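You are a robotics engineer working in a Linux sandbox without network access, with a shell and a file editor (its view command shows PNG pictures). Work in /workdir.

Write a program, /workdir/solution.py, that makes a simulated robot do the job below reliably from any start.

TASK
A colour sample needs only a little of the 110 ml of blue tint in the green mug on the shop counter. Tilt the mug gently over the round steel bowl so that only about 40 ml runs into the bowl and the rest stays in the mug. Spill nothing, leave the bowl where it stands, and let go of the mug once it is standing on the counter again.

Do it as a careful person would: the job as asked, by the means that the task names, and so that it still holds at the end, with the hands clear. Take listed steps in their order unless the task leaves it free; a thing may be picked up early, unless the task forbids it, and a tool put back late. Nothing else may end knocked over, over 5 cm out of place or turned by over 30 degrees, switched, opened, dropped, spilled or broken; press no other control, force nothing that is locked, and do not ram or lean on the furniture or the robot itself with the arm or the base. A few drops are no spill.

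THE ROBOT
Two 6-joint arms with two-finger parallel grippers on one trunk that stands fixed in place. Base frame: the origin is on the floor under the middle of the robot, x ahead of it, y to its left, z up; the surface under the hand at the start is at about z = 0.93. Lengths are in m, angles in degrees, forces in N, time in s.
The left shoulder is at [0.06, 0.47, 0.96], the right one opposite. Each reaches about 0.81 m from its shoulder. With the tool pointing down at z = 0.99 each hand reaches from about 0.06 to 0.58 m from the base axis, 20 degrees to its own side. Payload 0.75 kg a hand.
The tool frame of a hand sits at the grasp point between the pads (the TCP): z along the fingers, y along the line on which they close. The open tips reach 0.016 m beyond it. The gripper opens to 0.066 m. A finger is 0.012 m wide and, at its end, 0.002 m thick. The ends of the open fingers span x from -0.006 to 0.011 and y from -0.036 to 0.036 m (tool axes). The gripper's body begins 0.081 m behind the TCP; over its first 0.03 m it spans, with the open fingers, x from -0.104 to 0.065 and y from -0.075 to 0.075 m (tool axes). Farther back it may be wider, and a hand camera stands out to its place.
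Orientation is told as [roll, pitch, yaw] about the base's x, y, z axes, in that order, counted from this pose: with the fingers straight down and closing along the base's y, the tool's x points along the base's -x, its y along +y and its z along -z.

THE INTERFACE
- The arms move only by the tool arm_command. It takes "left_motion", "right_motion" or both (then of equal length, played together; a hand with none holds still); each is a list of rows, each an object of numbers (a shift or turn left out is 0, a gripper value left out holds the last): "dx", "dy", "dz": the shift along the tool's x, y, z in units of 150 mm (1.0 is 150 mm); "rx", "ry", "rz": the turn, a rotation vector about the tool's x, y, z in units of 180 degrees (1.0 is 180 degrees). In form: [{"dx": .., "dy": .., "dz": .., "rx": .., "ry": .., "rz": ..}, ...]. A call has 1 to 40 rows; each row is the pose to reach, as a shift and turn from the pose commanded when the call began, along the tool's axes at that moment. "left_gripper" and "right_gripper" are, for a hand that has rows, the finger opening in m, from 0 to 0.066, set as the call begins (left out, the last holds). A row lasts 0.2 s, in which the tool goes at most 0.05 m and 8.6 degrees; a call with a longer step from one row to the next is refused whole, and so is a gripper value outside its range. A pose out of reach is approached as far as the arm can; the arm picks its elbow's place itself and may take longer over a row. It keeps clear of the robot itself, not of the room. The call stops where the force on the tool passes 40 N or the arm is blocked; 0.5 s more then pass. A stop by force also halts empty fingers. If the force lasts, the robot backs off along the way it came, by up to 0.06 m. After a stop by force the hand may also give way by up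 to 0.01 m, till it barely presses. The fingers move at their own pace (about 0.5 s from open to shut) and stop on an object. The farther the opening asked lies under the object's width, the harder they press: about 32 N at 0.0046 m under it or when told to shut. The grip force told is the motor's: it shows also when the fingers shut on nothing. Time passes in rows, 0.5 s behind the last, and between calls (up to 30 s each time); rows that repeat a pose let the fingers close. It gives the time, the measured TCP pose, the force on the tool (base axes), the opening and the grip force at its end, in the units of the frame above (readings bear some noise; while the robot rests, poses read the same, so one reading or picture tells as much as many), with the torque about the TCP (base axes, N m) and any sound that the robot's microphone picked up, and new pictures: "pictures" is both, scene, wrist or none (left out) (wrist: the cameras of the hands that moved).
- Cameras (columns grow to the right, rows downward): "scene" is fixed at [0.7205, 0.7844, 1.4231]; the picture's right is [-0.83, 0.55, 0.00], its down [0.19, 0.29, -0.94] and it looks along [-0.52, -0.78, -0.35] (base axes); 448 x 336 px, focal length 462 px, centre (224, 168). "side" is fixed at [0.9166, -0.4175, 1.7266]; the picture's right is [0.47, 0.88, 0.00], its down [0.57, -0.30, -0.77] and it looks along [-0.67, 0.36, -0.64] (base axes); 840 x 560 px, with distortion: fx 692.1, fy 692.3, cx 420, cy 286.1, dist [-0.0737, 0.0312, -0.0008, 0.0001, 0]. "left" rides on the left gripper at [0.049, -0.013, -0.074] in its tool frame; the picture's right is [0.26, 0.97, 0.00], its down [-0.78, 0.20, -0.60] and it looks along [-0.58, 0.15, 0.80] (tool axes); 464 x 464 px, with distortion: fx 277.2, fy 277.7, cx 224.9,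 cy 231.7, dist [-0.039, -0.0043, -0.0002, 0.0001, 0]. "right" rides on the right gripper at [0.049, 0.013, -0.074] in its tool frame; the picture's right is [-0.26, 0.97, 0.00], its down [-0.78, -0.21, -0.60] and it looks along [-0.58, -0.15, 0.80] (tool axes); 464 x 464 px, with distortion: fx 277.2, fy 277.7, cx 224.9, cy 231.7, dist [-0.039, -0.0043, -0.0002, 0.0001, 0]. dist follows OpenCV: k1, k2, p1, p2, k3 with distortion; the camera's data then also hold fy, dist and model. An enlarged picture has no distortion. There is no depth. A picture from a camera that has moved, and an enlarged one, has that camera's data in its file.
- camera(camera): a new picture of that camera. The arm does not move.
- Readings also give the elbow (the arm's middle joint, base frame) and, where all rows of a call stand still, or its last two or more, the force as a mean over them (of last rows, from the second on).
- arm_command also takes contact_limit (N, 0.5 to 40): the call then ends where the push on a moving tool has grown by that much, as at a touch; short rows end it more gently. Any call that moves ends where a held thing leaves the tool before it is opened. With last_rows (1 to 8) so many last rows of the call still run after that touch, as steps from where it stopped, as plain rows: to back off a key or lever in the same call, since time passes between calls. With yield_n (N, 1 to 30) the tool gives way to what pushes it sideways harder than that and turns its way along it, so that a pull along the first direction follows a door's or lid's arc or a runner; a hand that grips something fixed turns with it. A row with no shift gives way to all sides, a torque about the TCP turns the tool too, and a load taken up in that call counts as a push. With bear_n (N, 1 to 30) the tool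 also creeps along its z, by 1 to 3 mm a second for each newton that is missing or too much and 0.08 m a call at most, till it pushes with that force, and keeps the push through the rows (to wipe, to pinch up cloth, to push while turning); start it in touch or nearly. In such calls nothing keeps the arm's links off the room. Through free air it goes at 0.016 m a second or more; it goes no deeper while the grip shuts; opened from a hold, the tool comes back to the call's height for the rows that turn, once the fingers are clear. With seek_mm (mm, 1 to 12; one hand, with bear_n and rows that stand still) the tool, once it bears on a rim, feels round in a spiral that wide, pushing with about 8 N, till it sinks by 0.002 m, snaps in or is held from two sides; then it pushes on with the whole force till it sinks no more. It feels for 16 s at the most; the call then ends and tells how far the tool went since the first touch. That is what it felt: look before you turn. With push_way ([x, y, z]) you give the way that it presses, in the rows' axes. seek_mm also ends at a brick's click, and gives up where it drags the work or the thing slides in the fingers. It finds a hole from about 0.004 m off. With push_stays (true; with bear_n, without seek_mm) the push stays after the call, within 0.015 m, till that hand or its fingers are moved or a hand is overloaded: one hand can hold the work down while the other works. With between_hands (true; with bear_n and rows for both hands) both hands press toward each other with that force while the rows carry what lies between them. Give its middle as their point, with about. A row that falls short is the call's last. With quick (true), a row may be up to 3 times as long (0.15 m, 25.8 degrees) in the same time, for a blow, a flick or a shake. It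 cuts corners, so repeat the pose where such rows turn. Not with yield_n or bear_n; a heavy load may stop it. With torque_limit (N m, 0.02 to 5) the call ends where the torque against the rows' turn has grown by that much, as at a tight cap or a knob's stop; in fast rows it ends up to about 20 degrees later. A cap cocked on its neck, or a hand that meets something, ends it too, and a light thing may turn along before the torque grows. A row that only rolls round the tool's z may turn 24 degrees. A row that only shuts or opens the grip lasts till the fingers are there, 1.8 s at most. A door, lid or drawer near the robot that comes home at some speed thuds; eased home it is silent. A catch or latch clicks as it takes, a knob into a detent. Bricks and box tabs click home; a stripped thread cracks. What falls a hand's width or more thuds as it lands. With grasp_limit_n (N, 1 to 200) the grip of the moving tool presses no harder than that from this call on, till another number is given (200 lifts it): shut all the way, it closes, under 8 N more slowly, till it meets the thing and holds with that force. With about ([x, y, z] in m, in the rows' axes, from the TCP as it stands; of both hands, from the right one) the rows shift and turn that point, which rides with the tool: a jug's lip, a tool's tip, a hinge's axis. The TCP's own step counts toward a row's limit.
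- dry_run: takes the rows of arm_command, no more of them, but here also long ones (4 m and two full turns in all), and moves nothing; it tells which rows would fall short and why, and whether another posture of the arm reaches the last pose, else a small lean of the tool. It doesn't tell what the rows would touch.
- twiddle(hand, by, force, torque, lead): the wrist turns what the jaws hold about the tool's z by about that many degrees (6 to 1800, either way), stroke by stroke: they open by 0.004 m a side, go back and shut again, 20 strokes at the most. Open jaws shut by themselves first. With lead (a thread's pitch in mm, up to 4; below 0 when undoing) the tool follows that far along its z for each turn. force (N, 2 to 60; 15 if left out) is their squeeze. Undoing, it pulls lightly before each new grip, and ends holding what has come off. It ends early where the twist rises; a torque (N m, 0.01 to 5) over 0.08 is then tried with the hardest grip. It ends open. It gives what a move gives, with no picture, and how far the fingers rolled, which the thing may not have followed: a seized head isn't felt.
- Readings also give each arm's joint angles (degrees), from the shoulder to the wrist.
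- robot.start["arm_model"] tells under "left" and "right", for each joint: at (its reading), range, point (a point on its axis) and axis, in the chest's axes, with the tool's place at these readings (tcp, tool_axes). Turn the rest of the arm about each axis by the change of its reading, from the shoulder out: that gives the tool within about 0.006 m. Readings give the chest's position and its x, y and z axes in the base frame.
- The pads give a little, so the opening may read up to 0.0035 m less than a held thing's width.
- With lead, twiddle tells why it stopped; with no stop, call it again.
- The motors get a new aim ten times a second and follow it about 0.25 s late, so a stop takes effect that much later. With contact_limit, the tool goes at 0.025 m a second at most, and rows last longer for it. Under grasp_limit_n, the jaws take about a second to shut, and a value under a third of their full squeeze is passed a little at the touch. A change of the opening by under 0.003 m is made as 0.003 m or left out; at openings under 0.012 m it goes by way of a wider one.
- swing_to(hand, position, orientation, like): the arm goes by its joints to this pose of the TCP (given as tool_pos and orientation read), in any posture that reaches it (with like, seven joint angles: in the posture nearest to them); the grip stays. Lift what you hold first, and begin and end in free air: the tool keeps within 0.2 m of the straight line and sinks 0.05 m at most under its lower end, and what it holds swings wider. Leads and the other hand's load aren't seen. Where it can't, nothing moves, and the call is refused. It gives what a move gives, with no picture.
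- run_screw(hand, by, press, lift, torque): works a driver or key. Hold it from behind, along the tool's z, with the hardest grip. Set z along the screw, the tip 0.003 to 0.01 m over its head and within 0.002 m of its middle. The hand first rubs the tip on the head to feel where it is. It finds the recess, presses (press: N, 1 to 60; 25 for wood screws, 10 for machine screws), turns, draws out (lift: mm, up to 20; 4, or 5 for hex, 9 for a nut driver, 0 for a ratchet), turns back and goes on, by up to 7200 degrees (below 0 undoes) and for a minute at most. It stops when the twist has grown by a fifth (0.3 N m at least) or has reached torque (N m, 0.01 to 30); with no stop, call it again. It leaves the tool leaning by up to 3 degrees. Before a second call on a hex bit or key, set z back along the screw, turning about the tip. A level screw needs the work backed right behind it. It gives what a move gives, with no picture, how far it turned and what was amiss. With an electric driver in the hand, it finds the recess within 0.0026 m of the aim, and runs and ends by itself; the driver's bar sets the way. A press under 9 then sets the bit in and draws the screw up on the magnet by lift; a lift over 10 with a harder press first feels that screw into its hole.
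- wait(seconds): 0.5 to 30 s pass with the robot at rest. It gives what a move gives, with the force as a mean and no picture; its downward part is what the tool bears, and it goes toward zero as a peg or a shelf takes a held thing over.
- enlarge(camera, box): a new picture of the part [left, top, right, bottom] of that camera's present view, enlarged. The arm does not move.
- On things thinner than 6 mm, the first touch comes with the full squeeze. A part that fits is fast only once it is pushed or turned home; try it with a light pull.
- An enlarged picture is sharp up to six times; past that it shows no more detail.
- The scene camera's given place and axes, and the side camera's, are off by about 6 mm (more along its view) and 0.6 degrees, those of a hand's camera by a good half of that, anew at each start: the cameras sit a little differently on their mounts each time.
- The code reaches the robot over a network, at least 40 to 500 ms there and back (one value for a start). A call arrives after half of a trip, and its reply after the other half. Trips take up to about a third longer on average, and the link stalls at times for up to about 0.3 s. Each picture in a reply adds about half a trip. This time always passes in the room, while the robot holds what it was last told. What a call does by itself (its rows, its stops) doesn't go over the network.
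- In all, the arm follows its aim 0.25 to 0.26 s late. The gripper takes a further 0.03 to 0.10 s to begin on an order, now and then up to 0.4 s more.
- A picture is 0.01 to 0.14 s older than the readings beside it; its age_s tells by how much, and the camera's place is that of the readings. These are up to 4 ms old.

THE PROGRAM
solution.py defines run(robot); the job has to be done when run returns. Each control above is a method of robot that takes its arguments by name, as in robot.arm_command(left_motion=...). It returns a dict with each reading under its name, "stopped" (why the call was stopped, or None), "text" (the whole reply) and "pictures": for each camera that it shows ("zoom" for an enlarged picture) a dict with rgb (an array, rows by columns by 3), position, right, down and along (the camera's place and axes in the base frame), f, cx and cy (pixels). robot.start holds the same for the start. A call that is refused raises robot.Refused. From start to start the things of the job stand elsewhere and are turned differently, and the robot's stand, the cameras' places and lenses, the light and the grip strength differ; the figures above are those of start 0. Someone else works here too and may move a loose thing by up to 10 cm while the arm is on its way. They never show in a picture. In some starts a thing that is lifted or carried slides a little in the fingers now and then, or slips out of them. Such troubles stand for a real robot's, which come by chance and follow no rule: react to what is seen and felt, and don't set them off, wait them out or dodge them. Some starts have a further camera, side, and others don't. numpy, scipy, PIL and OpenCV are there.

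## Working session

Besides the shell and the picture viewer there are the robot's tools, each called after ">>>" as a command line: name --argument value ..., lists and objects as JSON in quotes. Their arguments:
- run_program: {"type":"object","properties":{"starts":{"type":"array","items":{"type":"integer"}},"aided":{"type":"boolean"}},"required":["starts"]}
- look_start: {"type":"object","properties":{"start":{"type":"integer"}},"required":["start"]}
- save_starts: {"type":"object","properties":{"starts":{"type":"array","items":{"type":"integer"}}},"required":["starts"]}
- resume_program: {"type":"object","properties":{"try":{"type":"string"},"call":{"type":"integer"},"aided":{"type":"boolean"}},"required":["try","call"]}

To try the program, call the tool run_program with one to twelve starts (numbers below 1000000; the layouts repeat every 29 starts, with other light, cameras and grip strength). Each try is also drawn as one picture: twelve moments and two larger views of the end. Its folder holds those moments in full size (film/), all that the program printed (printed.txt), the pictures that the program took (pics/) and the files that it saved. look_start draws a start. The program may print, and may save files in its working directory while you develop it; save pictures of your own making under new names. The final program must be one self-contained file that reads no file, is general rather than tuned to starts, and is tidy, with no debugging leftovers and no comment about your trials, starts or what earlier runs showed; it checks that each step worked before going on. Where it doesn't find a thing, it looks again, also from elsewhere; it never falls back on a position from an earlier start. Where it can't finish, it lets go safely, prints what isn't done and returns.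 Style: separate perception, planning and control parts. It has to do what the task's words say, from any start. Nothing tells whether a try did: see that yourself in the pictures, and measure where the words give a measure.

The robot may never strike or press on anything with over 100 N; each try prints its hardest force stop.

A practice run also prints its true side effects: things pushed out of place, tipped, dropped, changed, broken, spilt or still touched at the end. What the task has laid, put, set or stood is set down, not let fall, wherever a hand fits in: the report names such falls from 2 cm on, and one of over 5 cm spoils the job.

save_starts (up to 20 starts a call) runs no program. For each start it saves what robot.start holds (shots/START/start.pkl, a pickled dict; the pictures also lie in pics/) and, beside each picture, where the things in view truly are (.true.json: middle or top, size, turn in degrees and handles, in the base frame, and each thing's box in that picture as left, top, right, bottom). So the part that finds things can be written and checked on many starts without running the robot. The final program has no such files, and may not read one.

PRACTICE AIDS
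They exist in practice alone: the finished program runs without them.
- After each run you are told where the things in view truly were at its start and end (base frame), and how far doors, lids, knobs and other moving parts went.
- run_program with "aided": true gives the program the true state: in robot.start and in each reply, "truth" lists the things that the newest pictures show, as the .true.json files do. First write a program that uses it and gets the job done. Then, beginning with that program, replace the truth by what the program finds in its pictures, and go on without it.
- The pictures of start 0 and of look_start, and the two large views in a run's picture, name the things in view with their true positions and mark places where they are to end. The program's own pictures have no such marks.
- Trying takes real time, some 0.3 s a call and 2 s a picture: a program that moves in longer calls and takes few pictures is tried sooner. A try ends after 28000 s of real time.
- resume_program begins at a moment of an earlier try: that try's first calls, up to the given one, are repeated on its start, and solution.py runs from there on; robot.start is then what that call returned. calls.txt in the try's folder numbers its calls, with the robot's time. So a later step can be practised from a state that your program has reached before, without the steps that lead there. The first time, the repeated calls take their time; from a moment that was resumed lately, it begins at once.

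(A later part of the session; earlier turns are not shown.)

>>> run_program --starts '[0,6,35,64]' --aided true

```text
start 0: the program ran to its end; ended at 951 s after 415 calls; force stops 0; side effects: none; picture: runs/014_start0/film.png
truly, at the start (base frame, m): mug middle [0.403, 0.245, 0.977], turned 70.0 degrees; cleaner bowl middle [0.437, -0.097, 0.965], turned 26.0 degrees; button blank middle [0.563, -0.46, 0.937], turned 0.0 degrees; ribbon reel middle [0.575, 0.463, 0.944], turned 0.0 degrees; button blank middle [0.563, -0.4, 0.937], turned 0.0 degrees; wool cone middle [0.575, 0.318, 0.99], turned 0.0 degrees; coat button middle [0.56, -0.59, 0.937], turned 0.0 degrees; blank dish middle [0.585, -0.425, 0.941], turned 90.0 degrees; ribbon reel middle [0.575, 0.578, 0.944], turned 0.0 degrees; coat button middle [0.56, -0.63, 0.937], turned 0.0 degrees; leather disc middle [0.606, -0.46, 0.935], turned 0.0 degrees; leather disc middle [0.606, -0.4, 0.935], turned 0.0 degrees; coat button middle [0.56, -0.67, 0.937], turned 0.0 degrees; coat button middle [0.61, -0.59, 0.937], turned 0.0 degrees; button dish middle [0.585, -0.65, 0.941], turned 90.0 degrees; coat button middle [0.61, -0.63, 0.937], turned 0.0 degrees
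truly, at the end (base frame, m): mug middle [0.378, 0.232, 0.977], turned 161.0 degrees; cleaner bowl middle [0.437, -0.097, 0.965], turned 26.0 degrees; wool cone middle [0.575, 0.203, 0.99], turned 0.0 degrees; wool cone middle [0.575, 0.318, 0.99], turned 0.0 degrees; ribbon reel middle [0.575, 0.463, 0.944], turned 0.0 degrees; brass eyelet middle [0.585, -0.078, 0.936], turned 0.0 degrees; ribbon meter crank middle [0.729, 0.335, 0.98], turned to -0.0 degrees (shut 0.0, open 360.0); eyelet dish middle [0.585, -0.1, 0.941], turned 90.0 degrees; brass eyelet middle [0.585, -0.124, 0.936], turned 0.0 degrees; wool winder crank middle [0.735, 0.01, 0.985], turned to -0.0 degrees (shut 0.0, open 360.0)
truly, parts that move: ribbon meter crank turns from 0 (shut) to 360 (open) degrees: -0 at the start, -0 to -0 on the way, -0 at the end; wool winder crank turns from 0 (shut) to 360 (open) degrees: -0 at the start, -0 to -0 on the way, -0 at the end
grip 26/9: az290 spin9 w5.3 22/9 22/9 19/8 W 19/10 19/8
grip 12/18: az70 spin6 w5.3 12/19 12/18 12/18 W 12/20 1/14
grip 0/24: az100 spin8 w4.2 3/8 24/-2 1/-2 W 1/-2 2/-5
grip 26/9: az260 spin9 w4.6 19/9 19/8 19/8 W 19/10 14/6
grip 12/18: az90 spin8 w5.7 10/17 7/16 5/6 W 5/8 6/2
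grip 0/24: az230 spin8 w3.4 0/12 1/6 2/2 W 2/5 2/-4
grip 26/9: az300 spin7 w6.1 23/10 14/7 11/6 W 10/8 11/-0
grip 12/18: az200 spin15 w3.4 19/-6 LOST pped: stopped in row 9 (left hand): the held thing left 
grip 0/24: az60 spin2 w4.9 0/25 0/25 1/20 W 1/23 1/21

start 6: the program ran to its end; ended at 765 s after 447 calls; force stops 0; side effects: mug tipped; spilled 86 ml or g; something was spilt; picture: runs/014_start6/film.png
truly, at the start (base frame, m): mug middle [0.367, 0.26, 0.977], turned -62.0 degrees; cleaner bowl middle [0.359, -0.036, 0.965], turned 85.0 degrees; coat button middle [0.56, -0.54, 0.937], turned 0.0 degrees; button blank middle [0.563, -0.41, 0.937], turned 0.0 degrees; coat button middle [0.56, -0.58, 0.937], turned 0.0 degrees; button blank middle [0.563, -0.35, 0.937], turned 0.0 degrees; coat button middle [0.56, -0.62, 0.937], turned 0.0 degrees; blank dish middle [0.585, -0.375, 0.941], turned 90.0 degrees; wool cone middle [0.575, 0.243, 0.99], turned 0.0 degrees; button dish middle [0.585, -0.6, 0.941], turned 90.0 degrees; leather disc middle [0.606, -0.41, 0.935], turned 0.0 degrees; coat button middle [0.61, -0.54, 0.937], turned 0.0 degrees; coat button middle [0.56, -0.66, 0.937], turned 0.0 degrees; coat button middle [0.61, -0.58, 0.937], turned 0.0 degrees; leather disc middle [0.606, -0.35, 0.935], turned 0.0 degrees; wool cone middle [0.575, 0.358, 0.99], turned 0.0 degrees
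truly, at the end (base frame, m): mug middle [0.449, 0.261, 0.961], turned -34.0 degrees; cleaner bowl middle [0.359, -0.036, 0.965], turned 85.0 degrees; ribbon reel middle [0.575, 0.503, 0.944], turned 0.0 degrees; wool cone middle [0.575, 0.358, 0.99], turned 0.0 degrees; ribbon reel middle [0.575, 0.618, 0.944], turned 0.0 degrees; ribbon meter zero key middle [0.78, 0.49, 1.022], slid to -0.0 (shut 0.0, open 0.003); ribbon pinch lever middle [0.778, 0.578, 1.029], turned to 0.0 degrees (shut 0.0, open 60.0); ribbon meter crank middle [0.729, 0.385, 0.98], turned to -0.0 degrees (shut 0.0, open 360.0); ribbon meter turntable middle [0.805, 0.405, 0.996], turned to -0.0 degrees (shut 0.0, open 360.0); wool cone middle [0.575, 0.243, 0.99], turned 0.0 degrees
truly, parts that move: ribbon meter crank turns from 0 (shut) to 360 (open) degrees: -0 at the start, -0 to -0 on the way, -0 at the end; wool winder crank turns from 0 (shut) to 360 (open) degrees: -0 at the start, -0 to -0 on the way, -0 at the end; ribbon meter turntable turns from 0 (shut) to 360 (open) degrees: -0 at the start, -0 to -0 on the way, -0 at the end; wool winder turntable turns from 0 (shut) to 360 (open) degrees: -0 at the start, -0 to -0 on the way, -0 at the end; ribbon pinch lever turns from 0 (shut) to 60 (open) degrees: 0 at the start, 0 to 0 on the way, 0 at the end; ribbon meter zero key slides from 0 (shut) to 3 (open) mm: -0 at the start, -0 to -0 on the way, -0 at the end
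grip 26/9: az210 spin11 w5.3 23/9 23/10 19/6 W 19/8 19/6
grip 12/18: az70 spin7 w5.7 11/20 8/18 4/16 W 4/18 2/9
grip 0/24: az90 spin-4 w5.1 1/22 1/22 1/22 W 1/22 1/22
grip 26/9: az110 spin13 w4.8 22/9 LOST pped: stopped in row 9 (left hand): the held thing left 
grip 12/18: LOST  contents could not be made out

start 35: the program ran to its end; ended at 798 s after 357 calls; force stops 0; side effects: none; picture: runs/014_start35/film.png
truly, at the start (base frame, m): mug middle [0.367, 0.26, 0.977], turned -62.0 degrees; cleaner bowl middle [0.359, -0.036, 0.965], turned 85.0 degrees; coat button middle [0.56, -0.54, 0.937], turned 0.0 degrees; button blank middle [0.563, -0.41, 0.937], turned 0.0 degrees; coat button middle [0.56, -0.58, 0.937], turned 0.0 degrees; button blank middle [0.563, -0.35, 0.937], turned 0.0 degrees; coat button middle [0.56, -0.62, 0.937], turned 0.0 degrees; wool cone middle [0.575, 0.243, 0.99], turned 0.0 degrees; blank dish middle [0.585, -0.375, 0.941], turned 90.0 degrees; button dish middle [0.585, -0.6, 0.941], turned 90.0 degrees; leather disc middle [0.606, -0.41, 0.935], turned 0.0 degrees; coat button middle [0.61, -0.54, 0.937], turned 0.0 degrees; coat button middle [0.56, -0.66, 0.937], turned 0.0 degrees; coat button middle [0.61, -0.58, 0.937], turned 0.0 degrees; leather disc middle [0.606, -0.35, 0.935], turned 0.0 degrees; wool cone middle [0.575, 0.358, 0.99], turned 0.0 degrees
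truly, at the end (base frame, m): mug middle [0.366, 0.293, 0.977], turned 61.0 degrees; cleaner bowl middle [0.359, -0.036, 0.965], turned 85.0 degrees; wool cone middle [0.575, 0.358, 0.99], turned 0.0 degrees; wool cone middle [0.575, 0.243, 0.99], turned 0.0 degrees; ribbon reel middle [0.575, 0.503, 0.944], turned 0.0 degrees; ribbon meter crank middle [0.729, 0.385, 0.98], turned to -0.0 degrees (shut 0.0, open 360.0); ribbon reel middle [0.575, 0.618, 0.944], turned 0.0 degrees; brass eyelet middle [0.585, -0.028, 0.936], turned 0.0 degrees
truly, parts that move: ribbon meter crank turns from 0 (shut) to 360 (open) degrees: -0 at the start, -0 to -0 on the way, -0 at the end
grip 26/9: az210 LOST pped: stopped in row 9 (left hand): the held thing left 
grip 12/18: az70 spin9 w5.7 9/19 10/19 3/16 W 4/18 2/11
grip 0/24: az90 spin14 w5.0 1/13 1/7 1/7 W 2/9 1/7
grip 26/9: az110 spin13 w5.0 23/10 23/10 21/9 W 20/10 18/8
grip 12/18: az120 spin11 w4.2 22/15 22/15 13/-6 W 13/-5 13/-6
grip 0/24: az260 spin12 w3.8 0/23 4/22 4/13 W 4/16 5/13
grip 26/9: az150 LOST pped: stopped in row 9 (left hand): the held thing left 
grip 12/18: az200 spin8 w5.3 10/17 10/17 9/16 W 9/18 5/15
grip 0/24: az60 spin15 w4.6 0/25 2/24 2/23 W 2/25 4/23

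start 64: the program ran to its end; ended at 847 s after 361 calls; force stops 0; side effects: none; picture: runs/014_start64/film.png
truly, at the start (base frame, m): mug middle [0.367, 0.26, 0.977], turned -62.0 degrees; cleaner bowl middle [0.359, -0.036, 0.965], turned 85.0 degrees; coat button middle [0.56, -0.54, 0.937], turned 0.0 degrees; button blank middle [0.563, -0.41, 0.937], turned 0.0 degrees; wool cone middle [0.575, 0.243, 0.99], turned 0.0 degrees; coat button middle [0.56, -0.58, 0.937], turned 0.0 degrees; wool cone middle [0.575, 0.358, 0.99], turned 0.0 degrees; button blank middle [0.563, -0.35, 0.937], turned 0.0 degrees; coat button middle [0.56, -0.62, 0.937], turned 0.0 degrees; blank dish middle [0.585, -0.375, 0.941], turned 90.0 degrees; button dish middle [0.585, -0.6, 0.941], turned 90.0 degrees; leather disc middle [0.606, -0.41, 0.935], turned 0.0 degrees; coat button middle [0.61, -0.54, 0.937], turned 0.0 degrees; coat button middle [0.56, -0.66, 0.937], turned 0.0 degrees; coat button middle [0.61, -0.58, 0.937], turned 0.0 degrees; leather disc middle [0.606, -0.35, 0.935], turned 0.0 degrees
truly, at the end (base frame, m): mug middle [0.375, 0.283, 0.977], turned 25.0 degrees; cleaner bowl middle [0.359, -0.036, 0.965], turned 85.0 degrees; wool cone middle [0.575, 0.358, 0.99], turned 0.0 degrees; wool cone middle [0.575, 0.243, 0.99], turned 0.0 degrees; ribbon reel middle [0.575, 0.503, 0.944], turned 0.0 degrees; ribbon meter crank middle [0.729, 0.385, 0.98], turned to -0.0 degrees (shut 0.0, open 360.0); ribbon reel middle [0.575, 0.618, 0.944], turned 0.0 degrees; brass eyelet middle [0.585, -0.028, 0.936], turned 0.0 degrees
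truly, parts that move: ribbon meter crank turns from 0 (shut) to 360 (open) degrees: -0 at the start, -0 to -0 on the way, -0 at the end; wool winder crank turns from 0 (shut) to 360 (open) degrees: -0 at the start, -0 to -0 on the way, -0 at the end; wool winder turntable turns from 0 (shut) to 360 (open) degrees: -0 at the start, -0 to -0 on the way, -0 at the end
grip 26/9: az210 spin9 w5.6 23/10 18/2 18/2 W 18/3 18/2
grip 12/18: az70 spin6 w5.6 11/18 6/15 4/12 W 4/14 4/13
grip 0/24: az90 LOST  where the hand was going 
grip 26/9: az90 spin10 w6.5 23/9 LOST pped: stopped in row 4 (left hand): the held thing left 
grip 12/18: az120 spin13 w5.2 12/5 12/4 12/4 W 12/5 11/2
grip 0/24: az260 spin11 w4.0 1/26 1/26 1/26 W 1/27 0/26
grip 26/9: az170 spin17 w5.6 26/-0 26/0 26/-0 W 25/1 26/-0
grip 12/18: az200 spin7 w5.8 10/18 10/17 10/17 W 10/19 9/17
grip 0/24: az70 spin8 w4.5 0/26 0/20 1/20 W 1/21 1/20
```

```bash
cd /workdir
for r in 003_start0 004_start6 005_start18 006_start26; do echo "== $r"; sed -n '/^def run/,$p' runs/$r/solution.py | cut -c1-190 | head -32; cut -c1-150 runs/$r/printed.txt | head -24; done | head -170
```

```text
== 003_start0
def run(robot):
    import os
    print(os.getcwd(), os.listdir('.'))
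    print(robot.start['truth'] if len(str(robot.start['truth']))<600 else str(robot.start['truth'])[:600])
    m,yaw,b=mugbowl(robot.start['truth'])
    L=Arm(robot,'left'); Rr=Arm(robot,'right')
    r=L.go([m[0]-0.05,m[1],1.2],rpy([0,0,0]),hold=2,pictures='wrist'); L.rep()
    print(r['text']); print([k for k in r])
    r=robot.enlarge(camera='left',box=[132,82,332,282]); print(r['text']); print({k:v for k,v in r['pictures']['zoom'].items() if k!='rgb'},r['pictures']['zoom']['rgb'].shape)
    r=L.go([m[0]-0.03,m[1],1.16],rpy([0,30,0]),hold=2,pictures='wrist'); L.rep()
    r=robot.enlarge(camera='left',box=[112,60,352,300]); print(r['pictures']['zoom']['rgb'].shape)
    r=robot.enlarge(camera='side',box=[585,285,685,385]); print(r['pictures']['zoom']['rgb'].shape)
    r=robot.enlarge(camera='scene',box=[160,235,250,335]); print(r['pictures']['zoom']['rgb'].shape)
    r=robot.enlarge(camera='scene',box=[240,80,448,280]); print(r['pictures']['zoom']['rgb'].shape)
    Rr.go([b[0]-0.06,b[1]-0.06,1.16],rpy([0,10,45]),hold=2,pictures='wrist'); Rr.rep()
    r=robot.enlarge(camera='right',box=[112,60,352,300])
    r=robot.camera(camera='side'); print(list(r))
    print(robot.dry_run(left_motion=L.rows([(np.array([0.44,-0.2,1.1]),rpy([0,0,0]))]))['text'])
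/workdir/runs/003_start0 ['.link', 'solution.py', 'printed.txt', 'pics']
[{'name': 'mug', 'centre': [0.403, 0.245, 0.977], 'size': [0.116, 0.078, 0.095], 'yaw': 70.0, 'tilt': 0, 'foot_top_z': [0.93, 1.025], 'handles': [[0.4
 t 2.8 p [0.3459 0.2268 1.1981] err mm [-0.6 -0.3 -1.9] rot [ 0.4 -0.2 -0.2] q [40.6, 11.9, 0.0, 46.7, -0.5, 121.6, 40.1] F [-13.5, 13.9, -18.0] M [-0
time_s: 2.8
left_tool_pos: [0.3459, 0.2268, 1.1981]
left_orientation: [0.4, -0.2, -0.2]
left_ft_force: [-13.5, 13.9, -18.0]
left_mean force: [-12.78, 11.55, -17.37]
left_moment: [-0.32, -0.26, -0.06]
left_width: 0.0661
left_finger_force: 0.1
left_joint angles: [40.6, 11.9, 0.0, 46.7, -0.5, 121.6, 40.1]
left_elbow: [0.1509, 0.3921, 1.241]
right_tool_pos: [0.3003, -0.4705, 1.1581]
right_orientation: [-0.1, 0.4, 0.1]
right_ft_force: [1.0, -0.4, 1.2]
right_mean force: [0.87, -0.15, 1.33]
right_moment: [-0.08, 0.11, -0.05]
right_width: 0.0661
right_finger_force: 0.0
right_joint angles: [-0.1, -19.3, 0.0, 90.8, -0.1, 108.9, -0.2]
right_elbow: [0.017, -0.4698, 1.263]
left joints allow a turn about the tool's z of: [210.0, -130.0]
chest position: [-0.0001, -0.0001, 0.9599]
== 004_start6
def run(robot):
    m,yaw,b=mugbowl(robot.start['truth'])
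    L=Arm(robot,'left'); Rr=Arm(robot,'right')
    alpha,depth=25,0.015
    pl=mini_plan('left',m,np.degrees(yaw),b,alpha,depth,rels=(165,))[0]; print(pl)
    _,s,phi,psi,eta=pl[:5]
    gp,gR=grip_in_mug(s,alpha,depth); o=np.array([*m,1.025]); R=Rz(phi)
    P=o+R@gp; G=R@gR
    def tr(r): print([(t['centre'],t['yaw'],t['tilt']) for t in r['truth'] if t['name']=='mug'])
    # turn the long way round if the joint needs it
    q0,_=ik('left',P+Z*0.1,G); print(q0)
    robot.swing_to(hand='left',position=list(P+Z*0.1),orientation=list(torpy(G)),like=[*q0[:2],0,*q0[2:]])
    L.p,L.R=P+Z*0.1,G
    r=L.go(P+Z*0.06,G,grip=0.04,hold=2,pictures='wrist'); L.rep('hover'); tr(r)
    r=L.go(P,G,v=0.01,hold=2,pictures='wrist'); L.rep('down'); tr(r)
    zoom_on(robot,'side',o,0.13)
    r=L.go(P,G,grip=0.0,hold=5,pictures='wrist'); L.rep('shut'); tr(r)
    zoom_on(robot,'side',o,0.13)
    r=L.go(P+Z*0.04,G,v=0.005,hold=3,pictures='wrist'); L.rep('lift'); tr(r)
    zoom_on(robot,'side',o,0.13)
    o1,_=mugpose(np.array([*b,lipz(40)+0.01]),psi,eta,40)
    poses=[(P+Z*(0.04+0.005*k),G) for k in range(1,9)]
    for f in np.linspace(0,1,41)[1:]:
        f=0.5-0.5*np.cos(np.pi*f)
        R=Rz(phi+f*wrap(eta-psi-phi))@Rz(psi)@Ry(40*f)@Rz(-psi); oo=(o+Z*0.08)*(1-f)+o1*f
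        poses.append((oo+R@gp,R@gR))
    r=L.play(poses,pictures='wrist'); L.rep('over'); tr(r)
    B=np.array([*b,1.03])
    zoom_on(robot,'side',B,0.16)
    th0=40
    for th in (50,56,60,64,68,72,50):
        poses=[]
(np.float64(11.2), 1, 0, -165, 120, np.float64(-62.0), array([ 40.,  15.,  72., -20., 109., -54.]), array([ 70.,  35.,  42., -37.,  60., -79.]), array
[ 39.6425  16.2235  62.3199 -21.3    116.3768 -57.3943]
hover t 4.2 p [0.3963 0.2751 1.0609] err mm [ 1.2 -1.7 -9.1] rot [ 0.9  1.3 -0.1] q [39.7, 16.5, 0.0, 71.7, -20.0, 108.8, -54.4] F [10.7, -9.2, 6.9] M
[([0.367, 0.26, 0.977], -62.0, 0)]
down t 7.0 p [0.3957 0.2766 1.0057] err mm [ 0.6 -0.2 -4.3] rot [ 0.5  0.8 -0.3] q [39.6, 16.4, 0.0, 82.2, -19.2, 98.4, -50.9] F [7.5, -7.1, 8.6] M [0
[([0.367, 0.26, 0.978], -62.0, 0)]
shut t 9.9 p [0.3955 0.2766 1.0057] err mm [ 0.4 -0.2 -4.3] rot [ 0.6  0.6 -0. ] q [39.6, 16.4, 0.0, 82.3, -19.3, 98.3, -50.4] F [4.2, -4.2, 7.3] M [-
[([0.371, 0.257, 0.979], -59.0, 4)]
lift t 13.8 p [0.3947 0.2756 1.0365] err mm [ -0.4  -1.2 -13.5] rot [0.9 1.4 0.2] q [39.6, 16.4, 0.0, 76.5, -19.4, 104.6, -52.5] F [-8.6, 6.9, -11.8] 
[([0.371, 0.261, 1.004], -62.0, 9)]
over t 25.8 p [ 0.3836 -0.0969  1.1173] err mm [ -0.6   1.8 -20. ] rot [1.9 1.4 0.7] q [69.2, 49.1, 0.0, 13.9, -31.4, 78.3, -91.0] F [-2.7, 8.8, -3.7]
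[([0.382, -0.101, 1.072], -132.0, 45)]
STOPPED stopped in row 5 (left hand): the force on the tool passed its limit at 40 N (the readings are from after the stop); the commanded pose is now
Traceback (most recent call last):
  File "solution.py", line 136, in run
    r=L.play([poses[-1]]*8,pictures='wrist'); L.rep(f'th {th}'); tr(r)
  File "solution.py", line 26, in play
    s.last=s.r.arm_command(**a,**k); s.p,s.R=ch[-1]
           ~~~~~~~~~~~~~~~^^^^^^^^^
== 005_start18
def run(robot):
    L=Arm(robot,'left')
    def tr(r): print('     ',[(t['centre'],t['yaw'],t['tilt']) for t in r['truth'] if t['name']=='mug'],'qerr',qerr(L))
    T=robot.start['truth']; b=mugbowl(T)[2]
    first=True
    for alpha,r0,dz in ((75,0.060,-0.018),(45,0.056,-0.038),(70,0.060,-0.040),(60,0.058,-0.024)):
        t=[t for t in T if t['name']=='mug'][0]; yaw=np.radians(t['yaw']); m=np.array(t['centre'][:2])-0.019*az(yaw)[:2]
        h=az(yaw); G=handle_tool(h,alpha); o=np.array([*m,1.025]); P=o+h*r0+Z*dz
        print('=====',alpha,r0,dz,ik('left',P,G))
        if first: swing(L,P-0.06*G[:,2]+Z*0.08,G); first=False
        L.go(P-0.05*G[:,2],G,v=0.02,grip=0.05,hold=1); settle(L,P-0.05*G[:,2],G)
        L.go(L.p+0.05*G[:,2],v=0.008,hold=1); settle(L,P,G); L.rep('at')
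        r=L.go(L.p,grip=0.0,hold=5,pictures='wrist'); L.rep('shut'); tr(r)
        zoom_on(robot,'side',o,0.11)
        p0,G0=L.p,L.R
        L.go(L.p+Z*0.08,v=0.005,hold=3); settle(L,P+Z*0.07,G); r=L.go(L.p,pictures='wrist'); L.rep('lift'); tr(r)
        G1=L.R
        r=L.go(L.p,G1@Rz(45),w=2,hold=3,pictures='wrist'); L.rep('roll'); tr(r)
        zoom_on(robot,'side',o+Z*0.05,0.11)
        r=L.go(L.p,G1,w=2,hold=3,pictures='wrist'); L.rep('back'); tr(r)
        r=L.go(p0,G0,v=0.005,hold=2,pictures='wrist'); L.rep('set'); tr(r)
        r=L.go(L.p,grip=0.05,hold=4); 
        r=L.go(L.p-0.05*G[:,2],v=0.01,hold=2,pictures='wrist'); L.rep('away'); tr(r); T=r['truth']
===== 75 0.06 -0.018 (array([ 65.0128,  25.5697,  93.5945, -82.2706,  72.4637, 116.3865]), np.float64(0.1498019857264391))
at t 11.9 p [0.4373 0.1084 1.004 ] err mm [ -1.2  -5.  -18.9] rot [ 1.4  1.3 -0.4] q [64.9, 26.0, 0.0, 93.3, -82.2, 72.1, 116.6] F [4.0, -11.2, -3.3] 
shut t 14.1 p [0.4382 0.1099 1.0043] err mm [ -0.3  -3.5 -18.6] rot [ 1.6  1.4 -0.4] q [64.8, 26.0, 0.0, 93.4, -82.2, 72.2, 116.5] F [4.9, -8.7, -0.9]
      [([0.482, 0.133, 0.978], -170.0, 2)] qerr [-0.2 -2.   0.  -0.4  0.4  0.1]
lift t 24.6 p [0.4354 0.1102 1.0785] err mm [  2.9  -3.9 -26.1] rot [2.3 1.9 0.4] q [65.1, 20.0, 0.0, 87.8, -79.0, 74.3, 104.8] F [6.7, -15.4, -4.9] M
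      [([0.467, 0.13, 1.027], -168.0, 31)] qerr [ 0.1 -2.7 -0.1 -0.8  0.   0.1]
roll t 30.6 p [0.4341 0.1101 1.0783] err mm [  1.6  -4.  -26.3] rot [1.6 2.  0.3] q [65.2, 19.8, 0.0, 88.0, -78.7, 74.2, 60.4] F [6.0, -9.2, -6.1] M [
      [([0.462, 0.151, 1.032], -157.0, 52)] qerr [ 0.  -2.5 -0.3 -1.1  0.1 -0.5]
back t 36.8 p [0.4337 0.1106 1.079 ] err mm [  1.2  -3.5 -25.6] rot [2.2 2.1 0.3] q [65.2, 19.7, 0.0, 88.0, -78.8, 74.2, 104.8] F [4.2, -9.0, -4.7] M 
      [([0.466, 0.13, 1.027], -168.0, 32)] qerr [ 0.  -2.4 -0.3 -1.   0.1  0.1]
set t 41.4 p [0.4358 0.1096 1.044 ] err mm [-2.7 -3.8 21.1] rot [-1.  -2.1 -0.8] q [65.2, 22.4, 0.0, 92.8, -83.9, 73.1, 116.2] F [-6.0, -2.3, 18.1] M 
      [([0.47, 0.132, 0.995], -168.0, 29)] qerr [-0.6  1.6  0.6  1.3 -0.5  0.4]
away t 45.4 p [0.3925 0.0993 1.0179] err mm [  1.   -3.2 -18. ] rot [1.9 1.  0.2] q [70.8, 23.9, 0.0, 94.1, -79.3, 78.3, 116.0] F [7.6, -15.1, -3.6] M
      [([0.474, 0.129, 0.977], -154.0, 0)] qerr [ 0.  -2.4  0.5 -0.4  0.   0.3]
===== 45 0.056 -0.038 (array([ 58.8003,  28.9023,  73.7285, -46.1712,  77.4581,  95.4133]), np.float64(0.0878407762324449))
at t 53.1 p [0.4409 0.1129 0.9856] err mm [-1.  -0.7 -5. ] rot [-0.   0.7  0.1] q [58.7, 28.9, 0.0, 73.9, -46.1, 77.2, 95.6] F [2.1, -5.5, 5.6] M [0.1
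shut t 55.4 p [0.4408 0.1127 0.9856] err mm [-1.1 -0.9 -5. ] rot [ 0.1  0.4 -0. ] q [58.9, 28.9, 0.0, 74.0, -46.5, 77.2, 95.9] F [1.8, -4.8, 6.9] M [-
      [([0.474, 0.133, 0.978], -159.0, 0)] qerr [-0.1 -0.4 -0.  -0.3  0.1 -0.1]
lift t 65.0 p [0.4411 0.1129 1.0569] err mm [  0.2  -6.  -31.7] rot [ 2.5  2.6 -0. ] q [58.8, 27.0, 0.0, 63.4, -45.0, 85.8, 86.7] F [6.3, -10.8, -5.5]
      [([0.475, 0.131, 1.048], -160.0, 1)] qerr [-0.1 -3.1 -0.4 -0.9 -0.  -0. ]
roll t 71.0 p [0.4414 0.1136 1.0588] err mm [  0.5  -5.3 -29.8] rot [ 2.8  2.6 -0.3] q [58.7, 26.8, 0.0, 63.4, -45.0, 85.8, 41.2] F [1.5, -2.3, -9.2] 
      [([0.474, 0.113, 1.041], 168.0, 30)] qerr [-0.  -2.9 -0.4 -0.9 -0.   0.5]
back t 77.2 p [0.4413 0.1146 1.0605] err mm [  0.4  -4.3 -28.1] rot [ 2.6  2.5 -0.2] q [58.7, 26.7, 0.0, 63.4, -45.0, 86.0, 86.2] F [10.9, -19.5, 1.6]
      [([0.475, 0.132, 1.051], -160.0, 1)] qerr [-0.  -2.8 -0.4 -0.9 -0.2  0.5]
== 006_start26
def run(robot):
    L=Arm(robot,'left')
    def tr(r): print('     ',[(t['centre'],t['yaw'],t['tilt']) for t in r['truth'] if t['name']=='mug'],'qerr',qerr(L))
    T=robot.start['truth']
    for s,alpha,depth in ((1,35,0.012),(-1,35,0.012),(1,45,0.008),(-1,45,0.008)):
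        t=[t for t in T if t['name']=='mug'][0]; yaw=np.radians(t['yaw']); m=np.array(t['centre'][:2])-0.019*az(yaw)[:2]
        o=np.array([*m,1.025]); out=np.degrees(np.arctan2(m[1]-.47,m[0]-.06))
        gp,gR=grip_in_mug(s,alpha,depth)
        phi=out-s*90+s*35
        P=o+Rz(phi)@gp; G=Rz(phi)@gR
        print('=====',s,alpha,depth,'handle rel',wrap(t['yaw']-phi),ik('left',P,G))
        swing(L,P+Z*0.12,G)
        L.go(P+Z*0.06,G,v=0.02,grip=0.04,hold=1); settle(L,P+Z*0.06,G); L.go(L.p,pictures='wrist')
        L.go(L.p-Z*0.06,v=0.008,hold=1); settle(L,P,G,n=1); L.rep('at')
        r=L.go(L.p,grip=0.0,hold=5,pictures='wrist'); L.rep('shut'); tr(r)
        p0,G0=L.p,L.R
        L.go(L.p+Z*0.08,v=0.005,hold=3); r=L.go(L.p,pictures='wrist'); L.rep('lift'); tr(r)
        p1,G1=L.p,L.R
        ax=Rz(phi-s*165)@np.array([0,1.,0])
        r=L.go(L.p+Z*0.04,rot(ax,48)@G1,w=2,hold=6,pictures='wrist'); L.rep('tilt'); tr(r)
        zoom_on(robot,'side',o+Z*0.05,0.15)
```

```bash
cd /workdir && wc -l src/* && cat build.sh && cat src/a_geometry.py
```

```text
  156 src/a_geometry.py
  317 src/b_perception.py
  258 src/c_planning.py
  240 src/d_control.py
  269 src/e_job.py
 1240 total
#!/bin/bash
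# build.sh [extra dev file]
cd /workdir; cat src/[a-e]_*.py "$@" > solution.py; python3 -m py_compile solution.py
"""Pour about 40 ml of tint from the green mug into the steel bowl.

The hand cameras find both vessels.  One hand pinches the mug's wall, tilts it
over the bowl in small steps and reads what is left from the tint's edge inside
the mug, while the other hand's camera checks the lip against the bowl.  If no
arm can both reach the mug and pour, the mug is first stood nearer to the bowl.

Lengths are in metres, angles in degrees, volumes in millilitres.  A pose is a
4 x 4 matrix; a vessel's frame lies in the middle of its rim, with z up its axis
and the mug's x toward its handle.
"""
from dataclasses import dataclass, replace

import cv2
import numpy as np
from scipy.ndimage import gaussian_filter1d, maximum_filter, maximum_filter1d
from scipy.optimize import brentq, least_squares
from scipy.spatial.transform import Rotation

DOSE = 40.0
COUNTER_Z = 0.93

MUG_HEIGHT = 0.095
MUG_RADIUS = 0.039
MUG_RIM_RADIUS = 0.0373       # where the green glaze meets the white lining
MUG_OVAL = (0.0002, -53.0)    # how much wider the rim is on its long axis, and that axis from the handle
MUG_BORE = 0.03345            # inner radius
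MUG_DEPTH = 0.0872            # from the rim to the inner bottom
HANDLE_REACH = 0.077
BOWL_HEIGHT = 0.07
BOWL_RADIUS = 0.06
BOWL_RIM_RADIUS = 0.0577
WIDE_OPEN, WALL_OPENING = 0.066, 0.04

UP = np.array([0.0, 0.0, 1.0])
HANDLE_LINE = np.array([[0.048, 0, -0.016], [0.058, 0, -0.02], [0.066, 0, -0.03], [0.071, 0, -0.045],
                        [0.066, 0, -0.06], [0.058, 0, -0.07]])


class Trouble(Exception):
    """A step did not work."""


# --------------------------------------------------------------------------
# Geometry
# --------------------------------------------------------------------------

def wrap(angle):
    return (angle + 180.0) % 360.0 - 180.0


def unit(vector):
    return vector / np.linalg.norm(vector, axis=-1, keepdims=True)


def bearing(vector):
    return np.degrees(np.arctan2(vector[..., 1], vector[..., 0]))


def angle_between(a, b):
    return np.degrees(np.arccos(np.clip(np.sum(unit(a) * unit(b), axis=-1), -1, 1)))


def level(angle):
    """The horizontal unit vector with this bearing."""
    angle = np.radians(angle)
    return np.stack([np.cos(angle), np.sin(angle), np.zeros_like(angle)], axis=-1)


def shift(offset):
    offset = np.asarray(offset, float)
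    pose = np.tile(np.eye(4), offset.shape[:-1] + (1, 1))
    pose[..., :3, 3] = offset
    return pose


def turn(axis, angle):
    """The pose turned about the axis 'x', 'y' or 'z'; the angle may be an array."""
    angle = np.radians(np.asarray(angle, float))
    i, j = {"x": (1, 2), "y": (2, 0), "z": (0, 1)}[axis]
    pose = np.tile(np.eye(4), angle.shape + (1, 1))
    pose[..., i, i] = pose[..., j, j] = np.cos(angle)
    pose[..., j, i] = np.sin(angle)
    pose[..., i, j] = -np.sin(angle)
    return pose


def frame(origin, z_axis, x_hint):
    pose = shift(origin)
    x_axis = unit(x_hint - z_axis * (x_hint @ z_axis))
    pose[:3, :3] = np.column_stack([x_axis, np.cross(z_axis, x_axis), z_axis])
    return pose


def transform(pose, points):
    return points @ np.swapaxes(pose[..., :3, :3], -1, -2) + pose[..., None, :3, 3]


def circle(radius, count, height=0.0):
    return radius * level(np.linspace(0, 360, count, endpoint=False)) + height * UP


def nudged(pose, values):
    """The pose shifted along its own axes by three values, and leaned about its x and y by two more."""
    return pose @ shift(values[:3]) @ turn("x", values[3]) @ turn("y", values[4])


def pose_from_reading(reading, side):
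    pose = shift(reading[side + "_tool_pos"])
    pose[:3, :3] = Rotation.from_euler("xyz", reading[side + "_orientation"], degrees=True).as_matrix()
    return pose @ turn("y", 180)


class Kinematics:
    """Waist, shoulder, elbow and a spherical wrist; elbow up, wrist bent down."""

    MOVING = [0, 1, 3, 4, 5, 6]

    def __init__(self, start, side):
        model = start["arm_model"][side]
        shoulder, elbow, wrist = np.array(model["point"])[[1, 3, 5]]
        self.shoulder = shoulder + np.array(start["chest position"])
        self.upper_arm = np.linalg.norm(elbow - shoulder)
        self.forearm = np.linalg.norm(wrist - elbow)
        self.hand = np.linalg.norm(np.array(model["tcp"]) - wrist)
        self.sign = np.sign(model["axis"][0][2])
        outward = level(self.sign * model["at"][0])
        self.crook = np.degrees(np.arctan2((elbow - shoulder) @ outward, (elbow - shoulder)[2])) - model["at"][1]
        self.low, self.high = (np.array(model["range"])[self.MOVING] + [6.0, -6.0]).T
        self.low[2] = 40.0      # a straighter elbow reads joint friction as a collision
        self.low[4] = 14.0      # a straighter wrist is singular

    def pose(self, joints):
        q = np.moveaxis(np.asarray(joints, float), -1, 0)
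        return (shift(self.shoulder) @ turn("z", self.sign * q[0])
                @ turn("y", q[1] + self.crook) @ shift(self.upper_arm * UP)
                @ turn("y", q[2] - self.crook) @ shift(self.forearm * UP)
                @ turn("z", self.sign * q[3]) @ turn("y", q[4])
                @ turn("z", self.sign * q[5]) @ shift(self.hand * UP))

    def joints(self, pose):
        wrist = pose[..., :3, 3] - self.hand * pose[..., :3, 2] - self.shoulder
        a, b = self.upper_arm, self.forearm
        span = np.clip(np.linalg.norm(wrist, axis=-1), 0.05, a + b - 1e-6)
        waist, slope = bearing(wrist), angle_between(wrist, UP)
        upper = slope - np.degrees(np.arccos((a * a + span ** 2 - b * b) / (2 * a * span))) - self.crook
        fore = slope + np.degrees(np.arccos((b * b + span ** 2 - a * a) / (2 * b * span)))
        rest = turn("y", -fore) @ turn("z", -waist) @ pose
        roll = np.degrees(np.arctan2(rest[..., 2, 1], -rest[..., 2, 0]))
        return np.stack([self.sign * waist, upper, fore - upper, self.sign * bearing(rest[..., :3, 2]),
                         angle_between(rest[..., :3, 2], UP), self.sign * roll], axis=-1)

    def margin(self, poses):
        """Least distance from a joint limit along paths of poses; below 0 is out of reach."""
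        joints = np.unwrap(self.joints(poses), period=360, axis=-2)
        return np.minimum(joints - self.low, self.high - joints).min(axis=(-1, -2))
```

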